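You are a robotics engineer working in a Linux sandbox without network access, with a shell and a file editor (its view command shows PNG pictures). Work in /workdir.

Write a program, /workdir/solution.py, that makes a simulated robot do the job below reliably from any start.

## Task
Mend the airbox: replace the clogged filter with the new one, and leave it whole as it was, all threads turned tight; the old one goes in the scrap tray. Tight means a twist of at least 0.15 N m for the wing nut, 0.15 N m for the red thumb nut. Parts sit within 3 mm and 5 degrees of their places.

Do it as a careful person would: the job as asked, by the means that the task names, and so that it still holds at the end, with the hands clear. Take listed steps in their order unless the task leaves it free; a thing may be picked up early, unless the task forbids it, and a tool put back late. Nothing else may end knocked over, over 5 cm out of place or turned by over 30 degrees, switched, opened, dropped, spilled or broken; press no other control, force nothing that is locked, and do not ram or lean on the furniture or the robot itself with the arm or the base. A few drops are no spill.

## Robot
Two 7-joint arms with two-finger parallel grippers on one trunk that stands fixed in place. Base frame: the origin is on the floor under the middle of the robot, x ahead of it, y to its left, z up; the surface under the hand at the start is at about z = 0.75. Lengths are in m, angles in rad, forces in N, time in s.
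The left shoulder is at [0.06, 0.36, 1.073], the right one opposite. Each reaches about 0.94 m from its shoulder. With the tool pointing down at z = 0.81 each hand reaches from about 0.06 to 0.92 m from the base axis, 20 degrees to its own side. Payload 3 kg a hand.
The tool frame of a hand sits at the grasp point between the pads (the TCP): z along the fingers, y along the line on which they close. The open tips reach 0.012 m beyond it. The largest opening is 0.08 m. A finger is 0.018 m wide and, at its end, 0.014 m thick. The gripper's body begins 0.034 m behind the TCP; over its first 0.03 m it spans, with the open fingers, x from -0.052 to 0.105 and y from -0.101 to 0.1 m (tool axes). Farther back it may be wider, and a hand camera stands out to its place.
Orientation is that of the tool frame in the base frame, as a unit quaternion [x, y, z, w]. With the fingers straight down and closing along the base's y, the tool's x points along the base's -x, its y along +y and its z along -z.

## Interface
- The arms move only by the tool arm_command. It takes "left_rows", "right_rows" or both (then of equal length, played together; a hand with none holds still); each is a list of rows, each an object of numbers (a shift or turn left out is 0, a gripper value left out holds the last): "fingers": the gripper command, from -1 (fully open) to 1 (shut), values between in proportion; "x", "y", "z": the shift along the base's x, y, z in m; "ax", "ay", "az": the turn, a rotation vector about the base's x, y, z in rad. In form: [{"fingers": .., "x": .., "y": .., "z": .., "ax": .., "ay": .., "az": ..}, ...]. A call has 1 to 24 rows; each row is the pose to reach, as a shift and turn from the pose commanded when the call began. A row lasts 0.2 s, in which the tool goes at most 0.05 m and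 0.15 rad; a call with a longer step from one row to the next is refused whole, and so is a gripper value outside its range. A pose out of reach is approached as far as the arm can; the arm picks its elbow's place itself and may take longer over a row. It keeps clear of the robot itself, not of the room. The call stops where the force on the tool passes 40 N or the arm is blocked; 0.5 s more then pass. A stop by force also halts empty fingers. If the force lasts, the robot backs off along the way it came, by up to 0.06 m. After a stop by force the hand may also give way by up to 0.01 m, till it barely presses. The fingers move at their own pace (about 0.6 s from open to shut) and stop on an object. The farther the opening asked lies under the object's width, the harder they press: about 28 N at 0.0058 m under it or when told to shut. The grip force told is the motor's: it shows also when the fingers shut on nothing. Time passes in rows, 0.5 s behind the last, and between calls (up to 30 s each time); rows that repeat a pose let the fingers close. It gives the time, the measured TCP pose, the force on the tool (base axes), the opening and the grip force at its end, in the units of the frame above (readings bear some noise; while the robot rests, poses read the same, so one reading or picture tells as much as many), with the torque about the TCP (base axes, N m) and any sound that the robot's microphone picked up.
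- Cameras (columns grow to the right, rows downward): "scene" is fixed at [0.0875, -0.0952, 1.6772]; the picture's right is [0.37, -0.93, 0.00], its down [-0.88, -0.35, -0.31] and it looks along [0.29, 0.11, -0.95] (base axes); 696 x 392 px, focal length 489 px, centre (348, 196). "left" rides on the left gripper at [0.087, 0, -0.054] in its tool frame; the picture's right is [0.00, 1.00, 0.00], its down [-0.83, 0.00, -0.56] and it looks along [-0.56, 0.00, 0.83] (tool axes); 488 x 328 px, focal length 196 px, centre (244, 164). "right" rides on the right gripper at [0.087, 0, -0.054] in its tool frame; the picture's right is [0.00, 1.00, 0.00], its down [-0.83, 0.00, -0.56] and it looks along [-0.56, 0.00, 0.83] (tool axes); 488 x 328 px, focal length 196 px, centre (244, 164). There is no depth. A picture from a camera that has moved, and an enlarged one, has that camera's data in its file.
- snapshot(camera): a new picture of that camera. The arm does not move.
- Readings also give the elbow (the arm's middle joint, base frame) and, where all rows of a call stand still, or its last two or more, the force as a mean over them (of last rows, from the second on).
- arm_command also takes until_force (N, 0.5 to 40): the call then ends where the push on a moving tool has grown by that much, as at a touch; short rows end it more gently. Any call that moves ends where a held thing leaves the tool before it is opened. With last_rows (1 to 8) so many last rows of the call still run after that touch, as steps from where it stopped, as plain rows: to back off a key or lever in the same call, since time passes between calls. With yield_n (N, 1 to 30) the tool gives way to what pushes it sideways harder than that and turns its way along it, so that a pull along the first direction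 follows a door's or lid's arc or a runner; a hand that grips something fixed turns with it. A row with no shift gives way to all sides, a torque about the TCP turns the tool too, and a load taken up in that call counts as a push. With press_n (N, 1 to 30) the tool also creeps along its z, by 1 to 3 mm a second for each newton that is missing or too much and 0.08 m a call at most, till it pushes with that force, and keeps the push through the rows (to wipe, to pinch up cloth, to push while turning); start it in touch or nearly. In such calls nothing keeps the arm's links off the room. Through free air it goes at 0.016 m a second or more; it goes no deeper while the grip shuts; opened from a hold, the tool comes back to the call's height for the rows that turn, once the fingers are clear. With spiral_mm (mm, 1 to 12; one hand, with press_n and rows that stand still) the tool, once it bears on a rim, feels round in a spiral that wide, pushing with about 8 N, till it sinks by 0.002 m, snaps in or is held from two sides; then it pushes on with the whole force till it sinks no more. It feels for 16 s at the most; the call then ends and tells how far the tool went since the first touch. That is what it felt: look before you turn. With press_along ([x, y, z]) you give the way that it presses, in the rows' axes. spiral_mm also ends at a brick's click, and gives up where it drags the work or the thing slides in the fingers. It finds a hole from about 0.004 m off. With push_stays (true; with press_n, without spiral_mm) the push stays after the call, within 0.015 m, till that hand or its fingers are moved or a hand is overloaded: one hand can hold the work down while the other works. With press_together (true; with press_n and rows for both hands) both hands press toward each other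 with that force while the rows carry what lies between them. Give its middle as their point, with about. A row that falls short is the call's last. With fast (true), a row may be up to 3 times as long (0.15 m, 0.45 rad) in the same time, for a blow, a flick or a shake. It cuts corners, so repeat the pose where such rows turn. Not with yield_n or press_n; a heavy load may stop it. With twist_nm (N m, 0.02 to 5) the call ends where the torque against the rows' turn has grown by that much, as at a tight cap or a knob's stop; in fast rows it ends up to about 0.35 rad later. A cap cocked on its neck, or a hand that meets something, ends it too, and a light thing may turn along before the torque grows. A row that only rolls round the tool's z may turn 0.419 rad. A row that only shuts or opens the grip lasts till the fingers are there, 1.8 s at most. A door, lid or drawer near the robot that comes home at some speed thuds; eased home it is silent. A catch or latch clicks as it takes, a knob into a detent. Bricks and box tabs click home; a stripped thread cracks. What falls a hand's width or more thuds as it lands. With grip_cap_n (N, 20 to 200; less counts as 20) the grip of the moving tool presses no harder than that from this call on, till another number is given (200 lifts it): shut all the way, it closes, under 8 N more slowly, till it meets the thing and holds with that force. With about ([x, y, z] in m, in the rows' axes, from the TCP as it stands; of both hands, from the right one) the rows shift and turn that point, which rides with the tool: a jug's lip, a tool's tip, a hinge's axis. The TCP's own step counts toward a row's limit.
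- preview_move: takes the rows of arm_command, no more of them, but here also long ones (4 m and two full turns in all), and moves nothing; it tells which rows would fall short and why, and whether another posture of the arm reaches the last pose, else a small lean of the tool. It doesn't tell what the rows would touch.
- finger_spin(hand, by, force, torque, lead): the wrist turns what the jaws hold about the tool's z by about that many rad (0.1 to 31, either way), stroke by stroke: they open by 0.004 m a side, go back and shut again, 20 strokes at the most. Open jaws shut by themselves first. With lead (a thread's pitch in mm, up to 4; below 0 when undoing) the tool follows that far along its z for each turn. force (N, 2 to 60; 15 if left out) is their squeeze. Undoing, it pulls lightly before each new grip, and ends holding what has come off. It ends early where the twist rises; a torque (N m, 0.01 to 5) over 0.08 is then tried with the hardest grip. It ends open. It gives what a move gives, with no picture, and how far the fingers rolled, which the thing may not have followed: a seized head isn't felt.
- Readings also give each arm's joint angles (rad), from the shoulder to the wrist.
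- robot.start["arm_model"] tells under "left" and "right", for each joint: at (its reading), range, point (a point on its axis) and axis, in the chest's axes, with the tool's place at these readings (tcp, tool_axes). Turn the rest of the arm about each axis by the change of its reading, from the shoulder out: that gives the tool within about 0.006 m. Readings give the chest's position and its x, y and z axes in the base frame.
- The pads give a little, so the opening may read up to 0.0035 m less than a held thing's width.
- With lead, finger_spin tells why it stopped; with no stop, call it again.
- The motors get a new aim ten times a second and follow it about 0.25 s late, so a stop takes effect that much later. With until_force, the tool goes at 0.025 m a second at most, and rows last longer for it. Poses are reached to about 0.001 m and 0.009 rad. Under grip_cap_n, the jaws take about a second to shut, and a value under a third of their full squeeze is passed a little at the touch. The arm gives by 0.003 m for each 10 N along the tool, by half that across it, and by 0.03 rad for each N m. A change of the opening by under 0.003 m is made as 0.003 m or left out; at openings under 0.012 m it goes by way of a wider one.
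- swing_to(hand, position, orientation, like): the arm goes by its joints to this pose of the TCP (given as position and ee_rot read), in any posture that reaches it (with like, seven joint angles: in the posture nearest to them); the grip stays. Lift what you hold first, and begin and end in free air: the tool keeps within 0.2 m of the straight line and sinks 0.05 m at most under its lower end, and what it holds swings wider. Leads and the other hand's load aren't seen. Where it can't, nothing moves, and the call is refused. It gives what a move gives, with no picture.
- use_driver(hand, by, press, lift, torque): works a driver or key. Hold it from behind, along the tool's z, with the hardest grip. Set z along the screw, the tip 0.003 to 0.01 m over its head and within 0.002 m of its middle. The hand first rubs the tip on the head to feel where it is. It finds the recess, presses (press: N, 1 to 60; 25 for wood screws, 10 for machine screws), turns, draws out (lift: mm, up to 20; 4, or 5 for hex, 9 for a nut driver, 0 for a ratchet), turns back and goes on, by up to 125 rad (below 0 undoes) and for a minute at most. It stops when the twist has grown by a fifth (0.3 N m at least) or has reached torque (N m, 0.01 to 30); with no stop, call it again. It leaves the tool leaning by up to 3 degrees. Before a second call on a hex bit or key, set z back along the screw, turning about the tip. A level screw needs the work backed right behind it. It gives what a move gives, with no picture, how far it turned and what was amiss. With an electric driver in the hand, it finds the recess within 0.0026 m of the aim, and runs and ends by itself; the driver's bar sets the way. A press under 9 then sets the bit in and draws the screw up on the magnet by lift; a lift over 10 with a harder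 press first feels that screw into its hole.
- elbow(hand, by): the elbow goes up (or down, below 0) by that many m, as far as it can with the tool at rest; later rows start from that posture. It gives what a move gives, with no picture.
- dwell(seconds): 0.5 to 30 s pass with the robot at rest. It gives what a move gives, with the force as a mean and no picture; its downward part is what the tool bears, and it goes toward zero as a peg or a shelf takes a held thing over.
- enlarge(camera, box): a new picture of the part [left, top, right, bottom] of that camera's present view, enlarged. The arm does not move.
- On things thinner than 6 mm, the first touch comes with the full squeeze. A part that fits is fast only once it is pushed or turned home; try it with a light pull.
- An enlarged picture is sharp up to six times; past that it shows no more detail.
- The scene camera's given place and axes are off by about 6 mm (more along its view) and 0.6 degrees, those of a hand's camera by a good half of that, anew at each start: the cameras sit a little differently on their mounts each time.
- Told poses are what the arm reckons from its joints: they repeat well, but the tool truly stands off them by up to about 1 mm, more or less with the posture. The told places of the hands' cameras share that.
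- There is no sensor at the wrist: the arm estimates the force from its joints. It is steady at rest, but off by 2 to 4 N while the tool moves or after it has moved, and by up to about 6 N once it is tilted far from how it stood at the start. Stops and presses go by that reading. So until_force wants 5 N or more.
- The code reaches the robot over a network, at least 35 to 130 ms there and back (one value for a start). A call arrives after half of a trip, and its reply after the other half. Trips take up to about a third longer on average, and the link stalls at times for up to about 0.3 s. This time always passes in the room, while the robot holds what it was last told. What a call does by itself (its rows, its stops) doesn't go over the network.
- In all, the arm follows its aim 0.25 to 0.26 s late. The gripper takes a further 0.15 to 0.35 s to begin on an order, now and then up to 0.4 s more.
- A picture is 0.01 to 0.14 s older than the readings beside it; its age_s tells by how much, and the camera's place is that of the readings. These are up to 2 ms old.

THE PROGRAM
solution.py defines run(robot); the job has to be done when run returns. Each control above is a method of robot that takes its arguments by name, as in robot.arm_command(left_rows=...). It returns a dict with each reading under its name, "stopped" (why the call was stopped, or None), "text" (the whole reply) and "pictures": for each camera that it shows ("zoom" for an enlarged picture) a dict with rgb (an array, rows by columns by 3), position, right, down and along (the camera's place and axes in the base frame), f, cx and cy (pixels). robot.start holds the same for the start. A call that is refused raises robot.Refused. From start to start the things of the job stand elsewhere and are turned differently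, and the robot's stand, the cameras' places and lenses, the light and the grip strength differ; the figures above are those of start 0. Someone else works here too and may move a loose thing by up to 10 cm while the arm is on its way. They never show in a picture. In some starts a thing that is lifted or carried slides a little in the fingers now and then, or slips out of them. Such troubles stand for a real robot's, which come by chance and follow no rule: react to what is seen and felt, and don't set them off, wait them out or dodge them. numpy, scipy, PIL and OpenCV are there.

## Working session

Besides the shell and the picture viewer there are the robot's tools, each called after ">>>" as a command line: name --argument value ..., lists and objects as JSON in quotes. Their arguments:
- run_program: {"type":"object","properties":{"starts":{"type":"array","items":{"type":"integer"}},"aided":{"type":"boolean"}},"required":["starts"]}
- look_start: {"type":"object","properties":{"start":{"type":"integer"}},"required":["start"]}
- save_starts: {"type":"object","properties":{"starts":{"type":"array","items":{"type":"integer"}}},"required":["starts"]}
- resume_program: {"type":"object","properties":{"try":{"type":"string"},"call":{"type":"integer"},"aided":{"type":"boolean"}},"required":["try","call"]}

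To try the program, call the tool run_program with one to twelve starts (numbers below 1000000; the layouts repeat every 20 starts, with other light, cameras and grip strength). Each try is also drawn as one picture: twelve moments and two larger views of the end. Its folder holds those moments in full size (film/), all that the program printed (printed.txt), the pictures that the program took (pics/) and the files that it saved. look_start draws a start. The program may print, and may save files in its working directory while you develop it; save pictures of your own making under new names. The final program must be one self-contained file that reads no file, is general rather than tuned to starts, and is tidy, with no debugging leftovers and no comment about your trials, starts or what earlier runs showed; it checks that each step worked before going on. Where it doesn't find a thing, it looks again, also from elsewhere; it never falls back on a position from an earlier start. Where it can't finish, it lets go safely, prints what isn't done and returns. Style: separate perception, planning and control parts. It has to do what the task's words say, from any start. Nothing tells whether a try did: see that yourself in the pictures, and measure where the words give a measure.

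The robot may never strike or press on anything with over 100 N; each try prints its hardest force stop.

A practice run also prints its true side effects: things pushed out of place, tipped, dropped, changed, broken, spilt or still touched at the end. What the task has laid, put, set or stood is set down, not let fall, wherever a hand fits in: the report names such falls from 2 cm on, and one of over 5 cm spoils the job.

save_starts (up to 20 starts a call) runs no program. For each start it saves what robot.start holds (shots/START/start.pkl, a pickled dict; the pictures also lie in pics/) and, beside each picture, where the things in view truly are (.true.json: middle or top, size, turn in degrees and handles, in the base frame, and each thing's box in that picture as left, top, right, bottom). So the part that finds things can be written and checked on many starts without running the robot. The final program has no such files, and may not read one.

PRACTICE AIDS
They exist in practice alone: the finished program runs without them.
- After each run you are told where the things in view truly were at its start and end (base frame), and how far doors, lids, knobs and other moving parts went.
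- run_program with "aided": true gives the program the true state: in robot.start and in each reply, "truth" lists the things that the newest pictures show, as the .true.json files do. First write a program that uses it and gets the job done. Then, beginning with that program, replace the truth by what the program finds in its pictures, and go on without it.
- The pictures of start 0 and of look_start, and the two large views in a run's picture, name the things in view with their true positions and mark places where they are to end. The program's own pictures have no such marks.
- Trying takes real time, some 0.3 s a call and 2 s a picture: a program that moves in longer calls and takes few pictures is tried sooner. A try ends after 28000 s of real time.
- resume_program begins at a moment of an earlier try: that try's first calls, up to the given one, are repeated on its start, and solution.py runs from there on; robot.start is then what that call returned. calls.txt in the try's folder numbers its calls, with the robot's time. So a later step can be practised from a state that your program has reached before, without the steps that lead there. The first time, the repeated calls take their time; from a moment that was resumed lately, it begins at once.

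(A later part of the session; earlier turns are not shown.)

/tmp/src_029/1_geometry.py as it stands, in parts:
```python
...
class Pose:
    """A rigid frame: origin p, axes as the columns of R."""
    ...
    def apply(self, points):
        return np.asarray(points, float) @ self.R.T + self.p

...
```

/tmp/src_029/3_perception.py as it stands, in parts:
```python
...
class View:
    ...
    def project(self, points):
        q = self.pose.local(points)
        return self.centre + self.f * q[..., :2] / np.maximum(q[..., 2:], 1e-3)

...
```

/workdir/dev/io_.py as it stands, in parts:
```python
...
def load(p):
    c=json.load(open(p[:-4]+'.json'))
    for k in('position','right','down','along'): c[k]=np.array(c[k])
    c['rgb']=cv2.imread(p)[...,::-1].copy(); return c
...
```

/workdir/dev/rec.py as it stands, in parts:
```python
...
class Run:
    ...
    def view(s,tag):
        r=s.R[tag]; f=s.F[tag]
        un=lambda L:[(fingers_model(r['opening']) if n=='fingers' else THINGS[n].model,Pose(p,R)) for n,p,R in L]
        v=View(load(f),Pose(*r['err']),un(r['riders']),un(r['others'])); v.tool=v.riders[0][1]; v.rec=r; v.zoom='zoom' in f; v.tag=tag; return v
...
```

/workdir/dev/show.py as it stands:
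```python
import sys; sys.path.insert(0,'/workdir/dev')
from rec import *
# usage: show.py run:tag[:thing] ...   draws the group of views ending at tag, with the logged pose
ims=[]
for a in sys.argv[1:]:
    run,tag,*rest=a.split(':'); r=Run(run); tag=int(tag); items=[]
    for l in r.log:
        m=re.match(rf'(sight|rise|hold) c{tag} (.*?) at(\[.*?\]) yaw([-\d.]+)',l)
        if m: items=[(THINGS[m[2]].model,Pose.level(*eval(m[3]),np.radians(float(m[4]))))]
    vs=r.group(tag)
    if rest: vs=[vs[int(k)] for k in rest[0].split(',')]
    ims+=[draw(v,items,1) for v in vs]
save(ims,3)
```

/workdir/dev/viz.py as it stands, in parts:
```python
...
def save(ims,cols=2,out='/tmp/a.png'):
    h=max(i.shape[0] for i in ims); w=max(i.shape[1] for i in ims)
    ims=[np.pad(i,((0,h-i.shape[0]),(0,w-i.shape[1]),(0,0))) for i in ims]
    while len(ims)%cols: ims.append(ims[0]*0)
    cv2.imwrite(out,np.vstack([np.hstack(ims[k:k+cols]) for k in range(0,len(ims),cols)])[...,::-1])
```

```bash
cd /workdir; python3 dev/sum.py 029; echo; for r in 017 018 019 020 021 022 023 024 025 026 028; do for d in runs/${r}_start*; do [ -f $d/log.txt ] && ! grep -q INJECT $d/log.txt && grep -H "^SLIPPED" $d/log.txt | cut -c1-150; done; done
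```

```text
start64 wn=0.30 
    INJ SLIP:cc468 H:cc470 cl3 exc481(0.49 e1 t5/5) lowhold:cc494=0.31 lowhold:cc494=0.35 
    INJ SLIP:rtc520 H:rtc522 cl1 exc534(0.74 e2 t2/0) H:rtc555 cl1 exc572(0.73 e1 t1/0) exc618(0.72 e1 t2/0) miss:rtc643 felt=0.5 rt=0.25 lt=0.19 | step 12
start65 wn=0.29 rt=0.27 
    INJ SLIP:ltc605 H:ltc607 cl2 exc618(0.74 e1 t6/0) lt=0.25 | step 12
start66 
    INJ STALE:rtc250 SLIP:epc250 H:epc252 cl2 exc263(0.86 e1 t1/0) 
    INJ SLIP:nfc345 H:nfc347 cl1 exc359(0.44 e37 t93/80) exc359(0.53 e20 t91/80) cl1 exc376(0.43 e34 t90/80) exc376(0.50 e19 t90/80) cl1 exc394(0.43 e35 t90/80) exc394(0.50 e19 t89/80) cl1 exc409(0.41 e37 t89/80) cl1 exc421(0.41 e38 t90/80) cl1 exc433(0.46 e39 t90/80) exc433(0.52 e22 t90/80) cl1 exc445(0.41 e35 t90/80) cl1 exc468(0.36 e38 t90/80) cl1 exc481(0.12 e75 t90/80) cl1 cl0 cl1 HARDc500 HARDc501 HARDc503 | step 7
start67 wn=0.28 rt=0.22 lt=0.27 | step 12
start68 
    INJ SLIP:cfc265 H:cfc267 cl3 exc279(0.19 e84 t89/53) exc287(0.30 e146 t15/53) cl3 exc300(0.37 e18 t90/53) exc309(0.33 e18 t90/53) cl3 exc324(0.38 e24 t89/53) exc332(0.26 e139 t17/53) cl3 exc345(0.30 e50 t90/53) exc353(0.20 e111 t91/53) cl3 exc366(0.29 e191 t92/53) exc374(0.29 e16 t10/53) cl3 exc386(0.31 e188 t90/53) exc395(0.35) cl2 exc407(0.28 e143 t4/53) exc415(0.22 e165 t15/53) cl3 exc430(0.33) exc438(0.20) cl3 exc453(0.29) cl3 exc468(0.40) exc468(0.50) exc477(0.42 e363 t90/53) exc477(0.41 e378 t90/53) cl1 exc490(0.18) cl0 HARDc496 HARDc497 HARDc498 | step 6
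start69 
    INJ SLIP:cc160 H:cc162 cl3 exc173(0.34 e156 t3/30) exc173(0.33 e155 t24/30) exc180(0.33 e155 t15/30) cl3 exc191(0.35 e152 t2/30) exc191(0.34 e152 t16/30) exc198(0.34 e153 t14/30) exc198(0.35 e150 t17/30) cl3 exc210(0.29 e136 t3/30) exc210(0.32 e145 t10/30) exc217(0.33 e152 t16/30) exc217(0.34 e151 t19/30) cl3 exc228(0.39 e3 t20/30) exc228(0.58 e1 t30/30) MOVED:al259 exc273(0.69 e1 t0/0) 
    INJ SLIP:wnc330 H:wnc332 cl1 exc344(0.76 e1 t1/0) wn=0.30 STALE:rtc596 low:rtc596=0.04 H:rtc596 cl1 exc607(0.72 e2 t3/0) rt=0.26 lt=0.22 | step 12
start70 SLIP:ltc142 H:ltc144 cl1 exc158(0.67 e1 t6/0) 
    INJ SLIP:cc227 H:cc229 cl2 exc243(0.50 e1 t11/10) exc276(0.46 e1 t0/0) 
    INJ SLIP:nfc405 H:nfc407 cl2 exc421(0.82 e1 t0/0) wn=0.28 rt=0.28 lt=0.30 | step 12
start71 
    INJ SLIP:epc244 H:epc246 cl3 exc258(0.76 e0 t0/0) 
    INJ SLIP:nfc340 H:nfc342 cl1 exc354(0.81 e1 t90/90) exc354(0.81 e1 t90/90) | step 7
start72 S wn=0.30 
    INJ SLIP:cc485 H:cc487 cl2 exc497(0.51 e0 t0/0) 
    INJ SLIP:cc512 H:cc514 cl3 exc524(0.52 e0 t0/0) 
    INJ SLIP:cc539 H:cc541 cl3 exc552(0.59 e2 t13/14) exc580(0.71 e0 t0/0) 
    INJ SLIP:cc601 H:cc603 cl3 exc614(0.28 e114 t11/26) exc614(0.41 e139 t8/26) STALE:cc618 low:cc619=0.25 H:cc619 cl3 exc630(0.37 e139 t2/26) exc630(0.37 e137 t4/26) exc637(0.36 e134 t12/26) cl3 exc648(0.37 e129 t3/26) exc648(0.37 e139 t3/26) exc655(0.31 e133 t16/26) cl3 exc667(0.34 e132 t6/26) exc667(0.38 e134 t29/26) exc675(0.35 e134 t25/26) exc675(0.35 e134 t27/26) cl3 exc687(0.35 e130 t1/26) exc687(0.35 e138 t14/26) exc694(0.32 e157 t15/26) cl3 exc705(0.33 e135 t15/26) exc705(0.36 e138 t17/26) exc712(0.19 e100 t27/26) cl3 exc723(0.21 e108 t9/26) exc730(0.17 e115 t27/26) cl3 exc741(0.65 e1 t26/26) exc778(0.71 e1 t0/0) rt=0.22 lt=0.28 | step 12
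start73 
    INJ SLIP:cc159 H:cc161 cl3 exc173(0.65 e1 t26/26) exc209(0.67 e1 t0/0) wn=0.31 
    INJ SLIP:rtc532 H:rtc534 cl1 exc545(0.79 e0 t1/0) rt=0.37 lt=0.34 | step 12
start74 
    INJ SLIP:rtc75 H:rtc77 cl1 exc90(0.57 e5 t4/0) exc90(0.60 e3 t6/0) | step 1
start75 wn=0.27 
    INJ SLIP:cc473 H:cc475 cl3 exc487(0.61 e0 t19/18) SLIP:cc503 H:cc505 cl3 exc516(0.63 e1 t0/0) rt=0.23 
    INJ SLIP:ltc690 H:ltc692 cl1 exc705(0.14 e296 t63/0) cl0 cl1 exc725(0.16 e321 t66/0) cl1 exc739(0.12 e296 t65/0) cl0 cl0 cl0 cl1 exc760(0.13 e239 t4/0) cl1 cl2 cl0 cl0 HARDc775 HARDc776 HARDc780 | step 12

runs/017_start18/log.txt:SLIPPED c135 cover [ 0.45 -0.    0.87] T([0.448, -0.004, 0.836], -93.0, 0) H([0.463, -0.005], -93.0)
runs/023_start23/log.txt:SLIPPED c84 right thumb nut [ 0.44 -0.26  0.81] T([0.436, -0.231, 0.761], -19.0, 83) H([0.368, 0.045], -92.0)
runs/023_start31/log.txt:SLIPPED c300 end plate [ 0.46 -0.15  0.88] T([0.487, -0.207, 0.761], -112.0, 5) H([0.483, 0.052], -87.0)
runs/023_start33/log.txt:SLIPPED c566 left thumb nut [ 0.66 -0.33  0.87] T([0.665, -0.331, 0.759], -74.0, 0) H([0.512, -0.165], -97.0)
runs/023_start36/log.txt:SLIPPED c452 right thumb nut [ 0.48 -0.12  0.88] T([0.46, -0.179, 0.759], -5.0, 0) H([0.49, -0.044], -87.0)
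runs/028_start52/log.txt:SLIPPED c163 cover [ 0.58 -0.2   0.88] T([0.594, -0.164, 0.805], -111.0, 26) H([0.501, -0.082], -124.0)
runs/028_start56/log.txt:SLIPPED c169 left thumb nut [0.35 0.12 0.87] T([0.409, 0.113, 0.761], 15.0, 62) H([0.49, -0.046], -92.0)
```

```bash
cd /workdir; cat dev/lg.sh; sh dev/lg.sh 029_start66 492 504 | cut -c1-210; echo; sh dev/lg.sh 029_start68 490 503 | cut -c1-210; echo; sh dev/lg.sh 029_start75 770 781 | cut -c1-210; grep -h "INJECT\|SLIPPED" runs/029_start{66,68,71,74,75}/log.txt | cut -c1-200
```

```text
# usage: lg.sh run from to
awk -v a=$2 -v b=$3 '{ if (match($0,/(^  |[A-Za-z] )c[0-9]+/)) { s=substr($0,RSTART,RLENGTH); sub(/.*c/,"",s); n=s+0 } if (n>=a && n<=b) print }' runs/$1/log.txt | sed -E "s/\{'hand'.*\} p/SWING p/; s/\{'until_force': ([0-9]+)\}/uf\1/; s/ Mz[-0-9.]+//; s/STOP row ([0-9]+) : /STOP\1 /; s/force on tool changed by as much.*/touch/; s/, /,/g" | cut -c1-${4:-165}
  c492 t863 n8  p[0.4384,-0.0044,0.9701] y0.00 F[1.2,0.9,-0.1] w0.0108 g0.1 q0.0,0.3  
  c493 t865 n8  p[0.4072,-0.2266,0.9704] y0.01 F[-0.1,1.3,-0.3] w0.0108 g0.1 q-0.4,0.0  
  c494 t867 n8  p[0.3377,-0.4394,0.9703] y0.00 F[-0.6,0.5,-0.2] w0.0108 g0.1 q-0.7,-0.3  
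  c495 t868 n0 SWING p[0.338,-0.4392,0.9703] y0.00 F[0.4,0.7,-0.9] w0.0108 g0.1 q-0.7,-0.0  
  c496 t871 n8  p[0.2685,-0.6525,0.9705] y0.00 F[0.4,1.3,-0.6] w0.0108 g0.1 q-0.5,-0.4  
  c497 t872 n0 SWING p[0.2687,-0.6523,0.9706] y0.00 F[1.0,0.6,-0.3] w0.0108 g0.1 q-0.4,-0.0  
clues c499 new filter [[0.774,-0.968,0.779]] T([0.336,-0.121,0.799],-9.0,80) H([0.358,-0.082],-100.0)
  c500 t874 n4  p[0.3148,-0.7167,0.9712] y0.39 F[1.1,0.0,-0.9] w0.0108 g0.0 q-0.2,-0.1 STOP4 arm was blocked; commanded pose is now measured one 
  c501 t876 n3  p[0.304,-0.7158,0.9722] y0.39 F[0.6,-0.5,-0.5] w0.0108 g0.1 q-0.2,-0.1 STOP2 arm was blocked (forearm on something outside); comm 
  c502 t877 n4  p[0.3474,-0.8159,0.9725] y0.72 F[1.3,0.6,-0.1] w0.0108 g0.1 q0.1,-0.2  
  c503 t878 n4  p[0.3842,-0.7968,0.9723] y0.85 F[0.4,0.6,-0.9] w0.0108 g0.0 q0.1,-0.1 STOP3 force on tool passed its limit at 40 N (readings are 
TROUBLE c503 Traceback (most recent call last):
  File "solution.py",line 1876,in carry
    if deliver():
       ~~~~~~~^^
  File "solution.py",line 1849,in install
    if self.in_doubt or not self.fit(level):
                            ~~~~~~~~^^^^^^^
  File "solution.py",line 1824,in fit
    tip = self.aim_at_stud() if fit_for_stud(part,world.hold) else None
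          ~~~~~~~~~~~~~~~~^^
  File "solution.py",line 1807,in aim_at_stud
    self.pilot.travel((*over + world.hold.p[2] * UP,box.yaw,0))
    ~~~~~~~~~~~~~~~~~^^^^^^^^^^^^^^^^^^^^^^^^^^^^^^^^^^^^^^^^^^^^
  File "solution.py",line 1435,in travel
    self.travel_to_any([goal])
    ~~~~~~~~~~~~~~~~~~^^^^^^^^
  File "solution.py",line 1430,in travel_to_any
    if self.try_travel(goal):
       ~~~~~~~~~~~~~~~^^^^^^
  File "solution.py",line 1411,in try_travel
    if self.follow(way):
       ~~~~~~~~~~~^^^^^
  File "solution.py",line 1396,in follow
    if not self.checked(arm.move(start + share * (corner - start),step=0.03)):
           ~~~~~~~~~~~~^^^^^^^^^^^^^^^^^^^^^^^^^^^^^^^^^^^^^^^^^^^^^^^^^^^^^^^
  File "solution.py",line 1382,in checked
    raise Slipped
<run_path>.Slipped

During handling of the above exception,another exception occurred:

Traceback (most recent call last):
  File "solution.py",line 2117,in run
    to_do[0][1]()
    ~~~~~~~~~~~^^
  File "solution.py",line 2077,in put_on
    self.handler.carry(part,self.handler.install)
    ~~~~~~~~~~~~~~~~~~^^^^^^^^^^^^^^^^^^^^^^^^^^^^
  File "solution.py",line 1879,in carry
    self.recover(part)
    ~~~~~~~~~~~~^^^^^^
  File "solution.py",line 1869,in recover
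    self.eyes.hunt(part)
    ~~~~~~~~~~~~~~^^^^^^
  File "solution.py",line 1561,in hunt
    raise Failure(f"the {thing.name} was not found")
<run_path>.Failure: the new filter was not found

  c504 t880 n2 uf15 p[0.3846,-0.7961,0.9904] y0.85 F[-0.1,0.6,-1.7] w0.0108 g0.1 q0.1,-0.1  

examined c490 clogged filter at[0.7137,-0.3535,0.7746] yaw89.5 0.3216 [0.7112,-0.3595,0.7885] 0.1879
  c491 t848 n1  p[0.7112,-0.3392,0.969] y-1.57 F[1.7,-0.4,-1.4] w0.0106 g0.1 q0.4,-0.0  
  c492 t851 n10  p[0.438,-0.4255,0.9696] y-0.79 F[1.0,-0.1,-1.1] w0.0106 g0.2 q-0.3,-0.1  
  c493 t853 n10  p[0.3692,-0.7037,0.9704] y0.00 F[0.7,1.1,0.6] w0.0106 g0.0 q-0.1,-0.7  
clues c495 clogged filter [] TNone H([0.503,-0.118],-98.0)
  c496 t857 n4  p[0.4042,-0.7658,0.9712] y0.41 F[-0.4,0.7,-0.3] w0.0106 g0.1 q0.1,-0.7 STOP4 arm was blocked (forearm on something outside); comm 
  c497 t858 n3  p[0.415,-0.7781,0.9714] y0.47 F[1.1,2.0,-0.6] w0.0106 g0.1 q0.2,-0.7 STOP2 force on tool passed its limit at 40 N (readings are 
  c498 t859 n3  p[0.4159,-0.7804,0.9716] y0.48 F[0.3,1.4,-1.3] w0.0106 g0.1 q0.2,-0.7 STOP2 arm was blocked; commanded pose is now measured one 
TROUBLE c498 Traceback (most recent call last):
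  File "solution.py",line 1876,in carry
    if deliver():
       ~~~~~~~^^
  File "solution.py",line 1789,in scrap
    self.pilot.travel((*tray.pose.p[:2],BENCH + 0.11,0,0))
    ~~~~~~~~~~~~~~~~~^^^^^^^^^^^^^^^^^^^^^^^^^^^^^^^^^^^^^^^^
  File "solution.py",line 1435,in travel
    self.travel_to_any([goal])
    ~~~~~~~~~~~~~~~~~~^^^^^^^^
  File "solution.py",line 1430,in travel_to_any
    if self.try_travel(goal):
       ~~~~~~~~~~~~~~~^^^^^^
  File "solution.py",line 1411,in try_travel
    if self.follow(way):
       ~~~~~~~~~~~^^^^^
  File "solution.py",line 1396,in follow
    if not self.checked(arm.move(start + share * (corner - start),step=0.03)):
           ~~~~~~~~~~~~^^^^^^^^^^^^^^^^^^^^^^^^^^^^^^^^^^^^^^^^^^^^^^^^^^^^^^^
  File "solution.py",line 1382,in checked
    raise Slipped
<run_path>.Slipped

During handling of the above exception,another exception occurred:

Traceback (most recent call last):
  File "solution.py",line 2117,in run
    to_do[0][1]()
    ~~~~~~~~~~~^^
  File "solution.py",line 2074,in scrap
    self.handler.carry(part,self.handler.scrap)
    ~~~~~~~~~~~~~~~~~~^^^^^^^^^^^^^^^^^^^^^^^^^^
  File "solution.py",line 1879,in carry
    self.recover(part)
    ~~~~~~~~~~~~^^^^^^
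  File "solution.py",line 1869,in recover
    self.eyes.hunt(part)
    ~~~~~~~~~~~~~~^^^^^^
  File "solution.py",line 1561,in hunt
    raise Failure(f"the {thing.name} was not found")
<run_path>.Failure: the clogged filter was not found

  c499 t860 n1  p[0.4163,-0.7801,0.9891] y0.48 F[0.1,0.7,-1.7] w0.0106 g0.0 q0.1,-0.7  
  c500 t863 n11  p[0.3276,-0.4761,0.989] y0.24 F[-0.5,-0.4,-1.1] w0.0106 g0.1 q-0.8,-0.3  
  c501 t864 n0 SWING p[0.3278,-0.4763,0.9894] y0.24 F[0.4,-0.1,-0.5] w0.0106 g0.0 q-0.7,-0.0  
  c502 t867 n11  p[0.3987,-0.167,0.9899] y0.00 F[-0.6,0.1,-0.4] w0.0106 g0.1 q-0.4,0.6  
  c503 t868 n0 SWING p[0.3988,-0.1672,0.9896] y0.01 F[-0.1,0.2,-0.5] w0.0106 g0.1 q-0.4,0.5  

clues c770 left thumb nut [] T([0.492,-0.178,0.833],-96.0,0) H([0.522,-0.103],-102.0)
  c771 t1220 n8  p[0.4261,-0.4853,0.9695] y-0.52 F[-1.1,0.4,0.3] w0.036 g0.1 q-0.3,-0.2  
  c772 t1222 n8  p[0.4198,-0.7017,0.9702] y0.00 F[-1.7,-0.4,1.2] w0.036 g0.0 q-0.0,-0.6  
clues c774 left thumb nut [] T([0.492,-0.178,0.833],-96.0,0) H([0.522,-0.103],-102.0)
  c775 t1224 n4  p[0.4703,-0.7714,0.9706] y0.42 F[-1.4,0.2,0.6] w0.036 g0.0 q0.2,-0.5 STOP4 arm was blocked; commanded pose is now measured one 
  c776 t1226 n3  p[0.4588,-0.7712,0.9701] y0.43 F[-1.3,0.2,0.3] w0.036 g0.0 q0.2,-0.6 STOP2 arm was blocked (forearm on something outside); comm 
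  c777 t1227 n2  p[0.4587,-0.7713,1.0063] y0.43 F[-1.1,-0.4,0.7] w0.036 g0.1 q0.2,-0.6  
  c778 t1228 n4  p[0.5035,-0.8685,1.0066] y0.74 F[-1.1,0.7,1.7] w0.036 g0.1 q0.5,-0.5  
  c779 t1229 n0 SWING p[0.5027,-0.8688,1.0058] y0.74 F[-1.0,0.6,0.6] w0.036 g0.0 q0.5,-0.2  
  c780 t1231 n4  p[0.5513,-0.8398,1.0067] y0.91 F[-3.5,1.0,1.1] w0.036 g0.0 q0.5,-0.2 STOP4 force on tool passed its limit at 40 N (readings are 
TROUBLE c780 Traceback (most recent call last):
  File "solution.py",line 1876,in carry
    if deliver():
       ~~~~~~~^^
  File "solution.py",line 1849,in install
    if self.in_doubt or not self.fit(level):
                            ~~~~~~~~^^^^^^^
  File "solution.py",line 1824,in fit
    tip = self.aim_at_stud() if fit_for_stud(part,world.hold) else None
          ~~~~~~~~~~~~~~~~^^
  File "solution.py",line 1807,in aim_at_stud
    self.pilot.travel((*over + world.hold.p[2] * UP,box.yaw,0))
    ~~~~~~~~~~~~~~~~~^^^^^^^^^^^^^^^^^^^^^^^^^^^^^^^^^^^^^^^^^^^^
  File "solution.py",line 1435,in travel
    self.travel_to_any([goal])
    ~~~~~~~~~~~~~~~~~~^^^^^^^^
  File "solution.py",line 1430,in travel_to_any
    if self.try_travel(goal):
       ~~~~~~~~~~~~~~~^^^^^^
  File "solution.py",line 1411,in try_travel
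    if self.follow(way):
       ~~~~~~~~~~~^^^^^
  File "solution.py",line 1396,in follow
    if not self.checked(arm.move(start + share * (corner - start),step=0.03)):
           ~~~~~~~~~~~~^^^^^^^^^^^^^^^^^^^^^^^^^^^^^^^^^^^^^^^^^^^^^^^^^^^^^^^
  File "solution.py",line 1382,in checked
    raise Slipped
<run_path>.Slipped

During handling of the above exception,another exception occurred:

Traceback (most recent call last):
  File "solution.py",line 2117,in run
    to_do[0][1]()
    ~~~~~~~~~~~^^
  File "solution.py",line 2081,in screw_on
    self.put_on(nut)
    ~~~~~~~~~~~^^^^^
  File "solution.py",line 2077,in put_on
    self.handler.carry(part,self.handler.install)
    ~~~~~~~~~~~~~~~~~~^^^^^^^^^^^^^^^^^^^^^^^^^^^^
  File "solution.py",line 1879,in carry
    self.recover(part)
    ~~~~~~~~~~~~^^^^^^
  File "solution.py",line 1869,in recover
    self.eyes.hunt(part)
    ~~~~~~~~~~~~~~^^^^^^
  File "solution.py",line 1561,in hunt
    raise Failure(f"the {thing.name} was not found")
<run_path>.Failure: the left thumb nut was not found

  c781 t1232 n1 uf15 p[0.5516,-0.8397,1.0066] y0.91 F[-3.5,0.9,1.0] w0.036 g0.1 q0.5,-0.2  
INJECT end plate [0.481, 0.128, 0.881, -0.048, 0.0]
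SLIPPED c250 end plate [0.49 0.14 0.88] T([0.541, 0.131, 0.757], -17.0, 0) H([0.358, -0.082], -100.0)
INJECT new filter [0.348, -0.138, 0.924, -0.428, 0.0]
SLIPPED c345 new filter [ 0.35 -0.12  0.92] T([0.336, -0.121, 0.799], -9.0, 80) H([0.358, -0.082], -100.0)
INJECT clogged filter [0.487, -0.051, 0.923, -0.107, 0.0]
SLIPPED c265 clogged filter [ 0.49 -0.03  0.92] T([0.502, -0.053, 0.819], -44.0, 53) H([0.503, -0.118], -98.0)
INJECT end plate [0.455, -0.038, 0.881, 0.03, 0.0]
SLIPPED c244 end plate [ 0.45 -0.06  0.88] T([0.452, -0.094, 0.761], -70.0, 0) H([0.481, 0.053], -88.0)
INJECT new filter [0.516, -0.098, 0.924, 0.016, 0.0]
SLIPPED c340 new filter [ 0.51 -0.08  0.92] T([0.513, -0.124, 0.792], -178.0, 90) H([0.481, 0.053], -88.0)
INJECT right thumb nut [0.501, -0.024, 0.883, 0.11, 0.0]
SLIPPED c75 right thumb nut [ 0.51 -0.01  0.88] T([0.503, -0.018, 0.759], -83.0, 0) H([0.45, -0.116], -76.0)
INJECT cover [0.468, -0.314, 0.906, -0.02, 0.0]
SLIPPED c473 cover [ 0.48 -0.3   0.91] T([0.472, -0.31, 0.801], -91.0, 18) H([0.523, -0.104], -101.0)
SLIPPED c503 cover [ 0.5  -0.35  0.82] T([0.506, -0.351, 0.766], -95.0, 0) H([0.523, -0.104], -101.0)
INJECT left thumb nut [0.467, 0.134, 0.878, -0.627, 0.0]
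SLIPPED c690 left thumb nut [0.47 0.12 0.88] T([0.492, -0.178, 0.833], -96.0, 0) H([0.522, -0.103], -102.0)
```

```bash
cd /workdir; python3 dev/show.py 029_start66:499 029_start68:495 029_start75:774 029_start66:359 029_start68:300 029_start71:354 2>&1 | tail -3; python3 - <<'EOF'
import pickle
for s in (66,68,75):
    st=pickle.load(open(f'runs/029_start{s}/states.pkl','rb')); k=max(st); print(s, st[k]['corner'][0])
EOF
```

```text
66 [0.2283886133307897, 0.297191798672022, 0.75]
68 [0.3293834034076512, 0.2469752380491521, 0.75]
75 [0.37969844950582743, 0.24854755300548736, 0.75]
```

View /tmp/a.png

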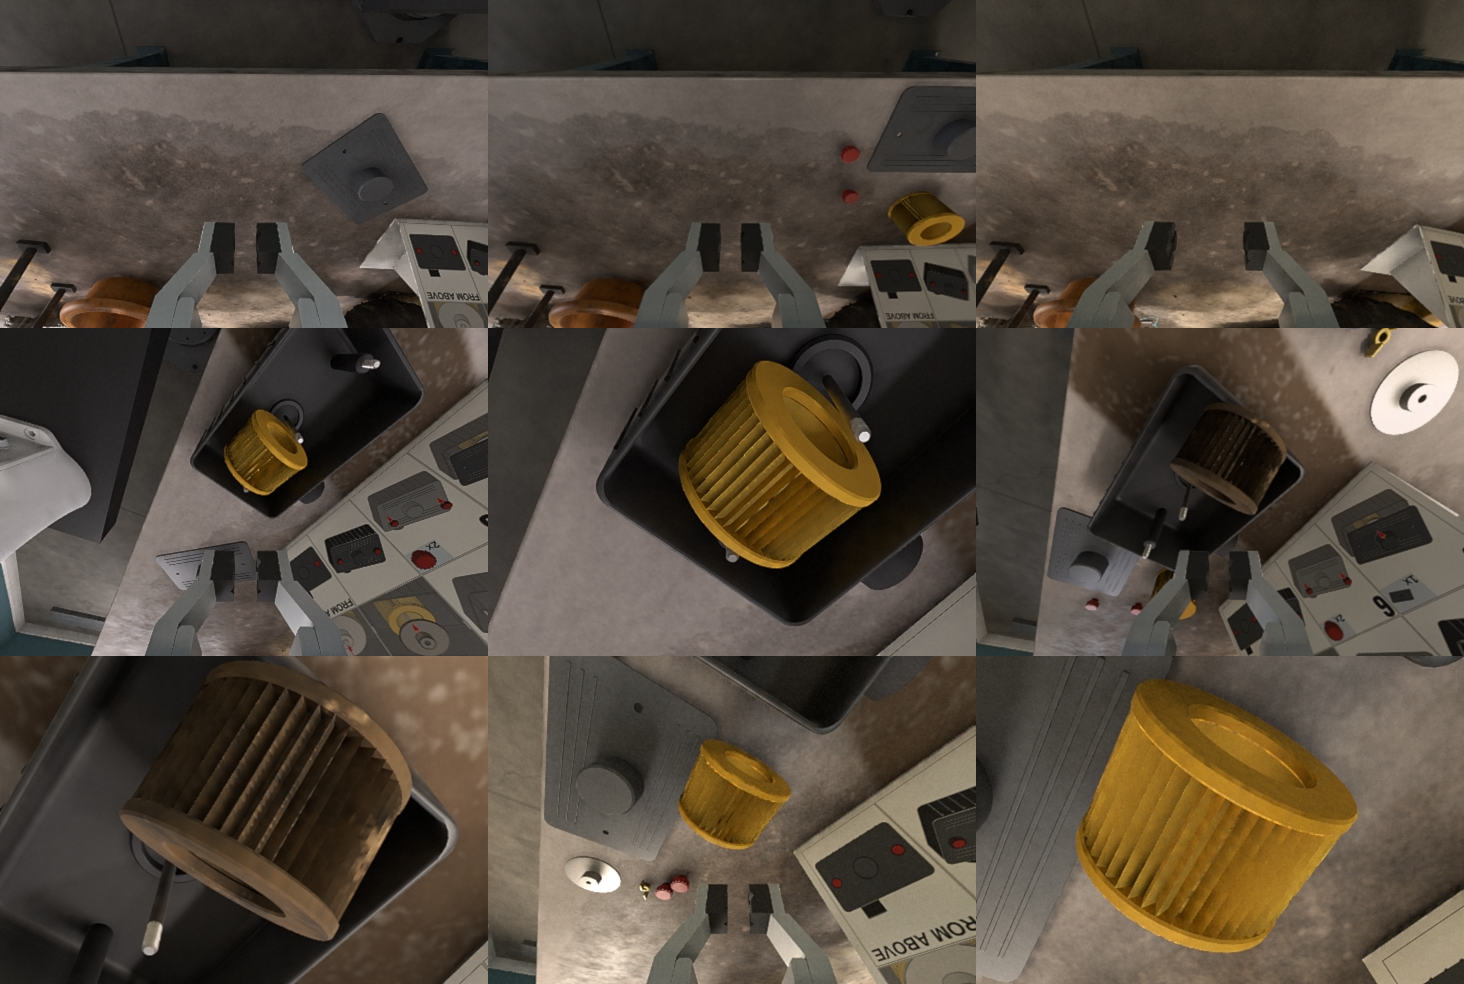

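```bash
cd /workdir; grep -h "INJECT\|SLIPPED\|^clues\|^examined\|MOVED" runs/029_start69/log.txt | head -24| cut -c1-190; echo;  grep -h "INJECT\|SLIPPED\|^clues\|^examined\|MOVED\|^sight.*cover" runs/029_start72/log.txt | awk '{split($2,a,"c"); if (a[2]+0>595 && a[2]+0<745) print}' | cut -c1-190 | head -32; grep "^clues" runs/029_start69/log.txt | head -4 | awk '{print $2}'
```

```text
INJECT cover [0.399, 0.001, 0.884, -0.231, 0.0]
SLIPPED c160 cover [0.41 0.02 0.88] T([0.526, -0.016, 0.799], -102.0, 30) H([0.396, -0.027], -103.0)
clues c166 cover [[0.344, -0.008, 0.878], [0.361, -0.009, 0.851], [0.538, -0.016, 0.77]] T([0.526, -0.016, 0.799], -102.0, 30) H([0.396, -0.027], -103.0)
examined c173 cover at[0.3706, -0.0286, 0.8239] yaw-11.0 err[-156.11  -13.12   40.87] tyaw-12.0 tilt30 0.0545 [0.3444, -0.0078, 0.8778] 0.3432
examined c173 cover at[0.3722, -0.0259, 0.8137] yaw-7.8 err[-155.46  -16.2    29.34] tyaw-12.0 tilt30 0.4182 [0.3699, -0.0291, 0.8399] 0.3320
examined c180 cover at[0.372, -0.0265, 0.8181] yaw-8.2 err[-155.28  -14.37   34.58] tyaw-12.0 tilt30 0.2602 [0.3607, -0.0091, 0.8506] 0.3331
clues c184 cover [[0.392, -0.056, 0.876], [0.386, -0.045, 0.856], [0.525, -0.014, 0.775]] T([0.526, -0.016, 0.799], -102.0, 30) H([0.396, -0.027], -103.0)
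examined c191 cover at[0.375, -0.0359, 0.8302] yaw168.6 err[-151.56  -20.12   47.19] tyaw-12.0 tilt30 0.0384 [0.3918, -0.0561, 0.8759] 0.3500
examined c191 cover at[0.3758, -0.0312, 0.805] yaw-7.8 err[-151.94  -19.18   21.42] tyaw-12.0 tilt30 0.2749 [0.3744, -0.0361, 0.8462] 0.3409
examined c198 cover at[0.375, -0.031, 0.8084] yaw-13.4 err[-152.84  -18.4    24.9 ] tyaw-12.0 tilt30 0.2478 [0.3858, -0.0455, 0.8558] 0.3450
examined c198 cover at[0.3778, -0.031, 0.8102] yaw-15.5 err[-150.43  -19.09   26.45] tyaw-12.0 tilt30 0.2973 [0.3732, -0.0344, 0.8239] 0.3584
clues c202 cover [[0.439, -0.01, 0.875], [0.413, -0.022, 0.843], [0.532, -0.018, 0.781]] T([0.526, -0.016, 0.799], -102.0, 30) H([0.396, -0.027], -103.0)
examined c210 cover at[0.3905, -0.0219, 0.8273] yaw-15.0 err[-136.12   -6.2    44.27] tyaw-12.0 tilt30 0.0464 [0.4388, -0.0105, 0.8752] 0.2993
examined c210 cover at[0.3833, -0.0302, 0.8124] yaw-13.7 err[-144.52  -16.19   29.19] tyaw-12.0 tilt30 0.1680 [0.3899, -0.0222, 0.8433] 0.3265
examined c217 cover at[0.3752, -0.0276, 0.812] yaw-14.4 err[-152.27  -15.79   28.43] tyaw-12.0 tilt30 0.2781 [0.4135, -0.0218, 0.8432] 0.3350
examined c217 cover at[0.3748, -0.0272, 0.8136] yaw-13.9 err[-151.16  -16.23   29.76] tyaw-12.0 tilt30 0.3229 [0.3737, -0.0318, 0.8274] 0.3410
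clues c221 cover [[0.485, -0.044, 0.758], [0.283, 0.004, 0.874], [0.366, -0.029, 0.842]] T([0.526, -0.016, 0.799], -102.0, 30) H([0.396, -0.027], -103.0)
examined c228 cover at[0.5232, -0.0143, 0.7814] yaw-14.6 err[ 2.53  0.69 -2.54] tyaw-12.0 tilt30 0.3495 [0.4852, -0.0444, 0.7579] 0.3984
examined c228 cover at[0.5194, -0.0133, 0.7851] yaw-11.9 err[ 1.15  1.08 -0.04] tyaw-12.0 tilt30 0.5196 [0.5285, -0.0153, 0.7965] 0.5879
   MOVED 259 airbox leaflet [0.667, -0.066, 0.883] -102.0 [0.683, -0.07, 0.883] -102.0
examined c273 cover at[0.5208, 0.1866, 0.7499] yaw-15.3 err[ 0.7   0.66 -0.13] tyaw-15.0 tilt0 0.0045 [0.5216, 0.187, 0.766] 0.6943
INJECT wing nut [0.269, 0.211, 0.874, 0.035, 0.0]
SLIPPED c330 wing nut [0.26 0.22 0.87] T([0.269, 0.212, 0.758], 91.0, 0) H([0.396, -0.027], -102.0)
clues c336 wing nut [[0.268, 0.213, 0.758]] T([0.269, 0.212, 0.758], 91.0, 0) H([0.396, -0.027], -102.0)

SLIPPED c601 cover [ 0.53 -0.19  0.91] T([0.573, -0.219, 0.796], -129.0, 26) H([0.5, -0.081], -123.0)
clues c607 cover [[0.48, -0.156, 0.876], [0.486, -0.11, 0.849], [0.495, -0.031, 0.766]] T([0.573, -0.219, 0.796], -129.0, 26) H([0.5, -0.081], -123.0)
examined c614 cover at[0.4791, -0.1017, 0.8343] yaw-28.9 err[-95.22 114.44  53.99] tyaw-39.0 tilt26 0.1980 [0.4801, -0.1561, 0.8756] 0.2883
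examined c614 cover at[0.4898, -0.0782, 0.8114] yaw-30.9 err[-83.09 138.69  31.25] tyaw-39.0 tilt26 0.1341 [0.4778, -0.1046, 0.85] 0.4182
sight c619 cover at[0.4757, -0.0603, 0.8114] yaw-26.0 err[-97.27 158.67  31.39] tyaw-39.0 tilt26 0.2540
clues c623 cover [[0.441, -0.076, 0.873], [0.458, -0.072, 0.856], [0.57, -0.215, 0.777]] T([0.573, -0.219, 0.796], -129.0, 26) H([0.5, -0.081], -123.0)
examined c630 cover at[0.4731, -0.0795, 0.8269] yaw146.0 err[-100.15  139.13   46.9 ] tyaw-39.0 tilt26 0.0282 [0.441, -0.0763, 0.873] 0.3770
examined c630 cover at[0.4756, -0.0812, 0.8297] yaw149.4 err[-96.51 137.02  49.7 ] tyaw-39.0 tilt26 0.0728 [0.4729, -0.0799, 0.8429] 0.3743
examined c637 cover at[0.4802, -0.0862, 0.8238] yaw144.5 err[-96.07 133.58  43.45] tyaw-39.0 tilt26 0.2097 [0.4581, -0.0715, 0.8559] 0.3603
clues c641 cover [[0.489, -0.123, 0.874], [0.487, -0.096, 0.845], [0.579, -0.214, 0.781]] T([0.573, -0.219, 0.796], -129.0, 26) H([0.5, -0.081], -123.0)
examined c648 cover at[0.4796, -0.0897, 0.8327] yaw146.0 err[-94.05 128.68  52.69] tyaw-39.0 tilt26 0.0564 [0.489, -0.123, 0.8738] 0.3755
examined c648 cover at[0.488, -0.0787, 0.8143] yaw148.6 err[-84.63 139.41  34.3 ] tyaw-39.0 tilt26 0.0578 [0.479, -0.0903, 0.8487] 0.3703
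examined c655 cover at[0.479, -0.0832, 0.8082] yaw-36.3 err[-97.   132.52  27.53] tyaw-39.0 tilt26 0.2815 [0.487, -0.0955, 0.845] 0.3124
clues c659 cover [[0.537, -0.074, 0.875], [0.506, -0.068, 0.841], [0.569, -0.221, 0.779]] T([0.573, -0.219, 0.796], -129.0, 26) H([0.5, -0.081], -123.0)
examined c667 cover at[0.4871, -0.0872, 0.8275] yaw143.4 err[-87.56 131.76  47.4 ] tyaw-39.0 tilt26 0.1040 [0.5368, -0.0744, 0.8746] 0.3425
examined c667 cover at[0.4859, -0.0788, 0.8023] yaw-32.8 err[-91.69 133.94  20.32] tyaw-39.0 tilt26 0.5050 [0.4854, -0.0872, 0.8434] 0.3804
examined c675 cover at[0.4861, -0.0798, 0.8017] yaw-31.5 err[-90.97 133.73  20.19] tyaw-39.0 tilt26 0.4394 [0.5058, -0.0677, 0.8412] 0.3578
examined c675 cover at[0.4858, -0.079, 0.8014] yaw-31.4 err[-90.94 133.88  19.74] tyaw-39.0 tilt26 0.4664 [0.482, -0.0853, 0.8162] 0.3518
clues c680 cover [[0.416, -0.05, 0.87], [0.469, -0.056, 0.828], [0.519, -0.102, 0.775]] T([0.573, -0.219, 0.796], -129.0, 26) H([0.5, -0.081], -123.0)
examined c687 cover at[0.4654, -0.0883, 0.8473] yaw-33.3 err[-107.49  130.43   67.33] tyaw-39.0 tilt26 0.0169 [0.4159, -0.0501, 0.87] 0.3500
examined c687 cover at[0.4764, -0.0823, 0.8253] yaw148.8 err[-99.96 138.44  44.87] tyaw-39.0 tilt26 0.2375 [0.4655, -0.0886, 0.8633] 0.3525
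examined c694 cover at[0.4834, -0.0655, 0.8102] yaw143.3 err[-91.87 156.91  29.66] tyaw-39.0 tilt26 0.2558 [0.4685, -0.0559, 0.8275] 0.3228
clues c698 cover [[0.492, -0.054, 0.854], [0.497, -0.168, 0.759], [0.676, -0.029, 0.845]] T([0.573, -0.219, 0.796], -129.0, 26) H([0.5, -0.081], -123.0)
examined c705 cover at[0.4806, -0.0811, 0.8084] yaw-35.6 err[-95.74 135.47  27.89] tyaw-39.0 tilt26 0.2619 [0.4917, -0.0545, 0.8538] 0.3350
examined c705 cover at[0.4788, -0.0774, 0.8034] yaw-31.8 err[-96.81 137.84  22.74] tyaw-39.0 tilt26 0.2895 [0.4773, -0.0835, 0.8239] 0.3617
examined c712 cover at[0.5255, -0.1235, 0.7449] yaw141.2 err[-53.4   99.93 -36.88] tyaw-39.0 tilt26 0.4778 [0.4967, -0.1675, 0.7587] 0.1960
clues c716 cover [[0.419, -0.178, 0.866], [0.54, -0.065, 0.764], [0.464, -0.104, 0.85]] T([0.573, -0.219, 0.796], -129.0, 26) H([0.5, -0.081], -123.0)
examined c723 cover at[0.4626, -0.1417, 0.8788] yaw-22.5 err[-108.15   76.     98.58] tyaw-39.0 tilt26 0.1647 [0.4194, -0.1775, 0.8662] 0.2177
examined c730 cover at[0.5218, -0.1094, 0.7393] yaw128.8 err[-55.58 115.46 -42.46] tyaw-39.0 tilt26 0.4754 [0.5395, -0.0653, 0.7639] 0.1775
clues c734 cover [[0.574, -0.22, 0.794], [0.49, -0.103, 0.848], [0.476, -0.161, 0.782]] T([0.573, -0.219, 0.796], -129.0, 26) H([0.5, -0.081], -123.0)
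examined c741 cover at[0.5669, -0.2137, 0.7818] yaw-38.8 err[-0.61  0.86  0.2 ] tyaw-39.0 tilt26 0.4574 [0.5742, -0.2197, 0.7938] 0.6560
c166
c184
c202
c221
```

```bash
cd /workdir; python3 dev/show.py 029_start74:90 029_start74:81 029_start74:85 029_start66:376:0 029_start66:394:0 029_start66:409:0 029_start66:421:0 029_start66:433:0 2>&1 | tail -3; sh dev/lg.sh 029_start74 75 92 200 | grep -v "^  c"
```

```text
SLIPPED c75 right thumb nut [ 0.51 -0.01  0.88] T([0.503,-0.018,0.759],-83.0,0) H([0.45,-0.116],-76.0)
HUNT c77 right thumb nut
clues c82 right thumb nut [[0.477,0.003,0.83]] T([0.503,-0.018,0.759],-83.0,0) H([0.45,-0.116],-76.0)
examined c90 right thumb nut at[0.5003,-0.0173,0.7548] yaw-0.8 err[-2.34  1.23  4.79] tyaw7.0 tilt0 0.0757 [0.4965,-0.0088,0.7887] 0.5732
examined c90 right thumb nut at[0.4997,-0.0174,0.7532] yaw-7.3 err[-2.44  1.    3.19] tyaw7.0 tilt0 0.1075 [0.5007,-0.0168,0.7638] 0.6020
TROUBLE c90 Traceback (most recent call last):
  File "solution.py",line 2117,in run
    to_do[0][1]()
    ~~~~~~~~~~~^^
  File "solution.py",line 2071,in take_off
    self.handler.set_aside(part)
    ~~~~~~~~~~~~~~~~~~~~~~^^^^^^
  File "solution.py",line 1886,in set_aside
    self.carry(part,partial(self.park,avoid),lambda: not avoid and part not in world.inside and stands_free(world,part))
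    ~~~~~~~~~~^^^^^^^^^^^^^^^^^^^^^^^^^^^^^^^^^^^^^^^^^^^^^^^^^^^^^^^^^^^^^^^^^^^^^^^^^^^^^^^^^^^^^^^^^^^^^^^^^^^^^^^^^^^^^^
  File "solution.py",line 1875,in carry
    self.pick(part)
    ~~~~~~~~~^^^^^^
  File "solution.py",line 1718,in pick
    self.reach_for(part,failed)
    ~~~~~~~~~~~~~~^^^^^^^^^^^^^^
  File "solution.py",line 1701,in reach_for
    self.hover_over(part,failed)
    ~~~~~~~~~~~~~~~^^^^^^^^^^^^^^
  File "solution.py",line 1689,in hover_over
    raise Failure(f"the {part.name} lies where the hand cannot get at it")
<run_path>.Failure: the right thumb nut lies where the hand cannot get at it
```

View /tmp/a.png

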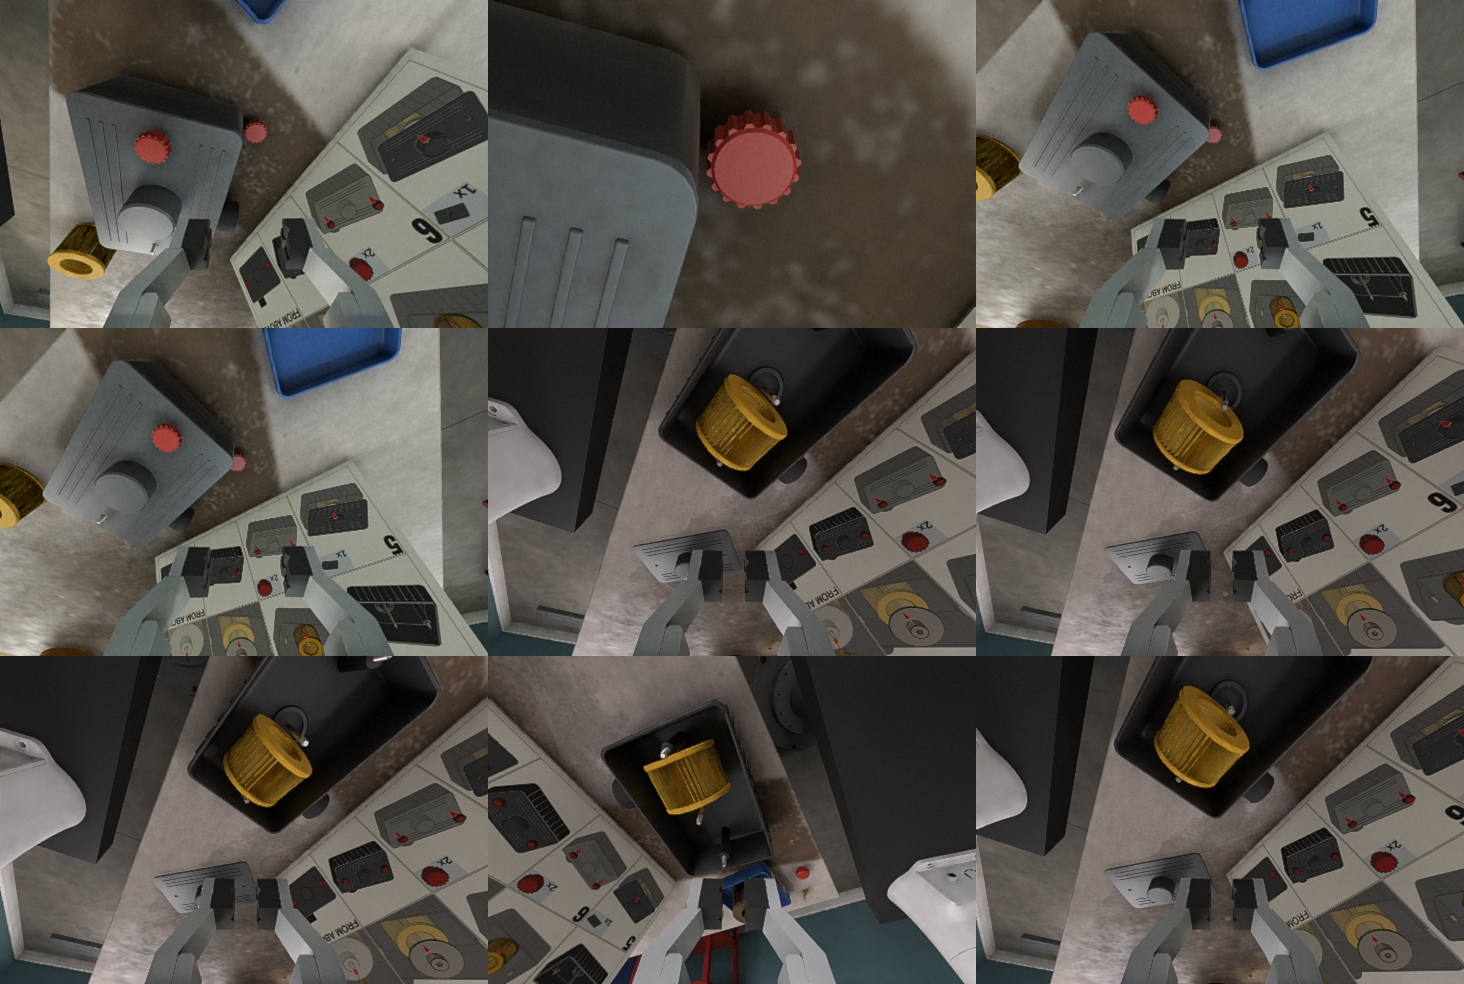

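```bash
cd /workdir; cat dev/viz.py; cat > dev/t29.py <<'EOF'
import sys; sys.path.insert(0,'/workdir/dev')
from rec import *
ims=[]
for run,tag in [('029_start66',406),('029_start66',419),('029_start74',80),('029_start68',298),('029_start69',170),('029_start72',611),('029_start73',170),('029_start75',484),('029_start64',478)]:
    r=Run(run); t=min((k for k in r.R if 'zoom' not in r.F[k]),key=lambda k:abs(k-tag)); v=r.view(t)
    h=[Pose(p,R) for n,p,R in v.rec['others'] if n=='housing'][0]
    a=np.linspace(0,2*np.pi,40); im=cv2.resize(np.clip(v.rgb*1.5,0,255).astype(np.uint8),None,fx=3,fy=3,interpolation=cv2.INTER_CUBIC)
    for x in (0.07,0.098):
        P=h.apply(np.c_[np.full(40,x),YC+R*np.cos(a),ZC+R*np.sin(a)]) if (YC:=-0.03) and (R:=0.02) and (ZC:=0.035) else 0
        for u in (v.project(P)+.5)*3: cv2.circle(im,tuple(np.int32(u)),1,(0,255,0),-1)
    c=np.int32(np.clip(v.project(h.apply((0.08,0,0.03)))*3,(244,164),(488*3-244,328*3-164)))
    ims.append(im[c[1]-164:c[1]+164,c[0]-244:c[0]+244])
from PIL import Image
Image.fromarray(np.vstack([np.hstack(ims[k:k+3]) for k in (0,3,6)])).save('/tmp/a.png')
EOF
python3 dev/t29.py
```

```text
import cv2,numpy as np
def draw(view,items,S=2,crop=None):
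    im=cv2.resize(view.rgb,None,fx=S,fy=S,interpolation=cv2.INTER_CUBIC)
    for model,pose in items:
        pts,_=model.seen_edges(pose,view)
        for u,v in view.project(pose.apply(pts)):
            cv2.circle(im,(int(((u+.5)*S-.5)*16),int(((v+.5)*S-.5)*16)),14,(0,255,0),-1,cv2.LINE_AA,4)
    if crop is not None:
        im=im[crop[1]*S:crop[3]*S,crop[0]*S:crop[2]*S]
    return im
def save(ims,cols=2,out='/tmp/a.png'):
    h=max(i.shape[0] for i in ims); w=max(i.shape[1] for i in ims)
    ims=[np.pad(i,((0,h-i.shape[0]),(0,w-i.shape[1]),(0,0))) for i in ims]
    while len(ims)%cols: ims.append(ims[0]*0)
    cv2.imwrite(out,np.vstack([np.hstack(ims[k:k+cols]) for k in range(0,len(ims),cols)])[...,::-1])
```

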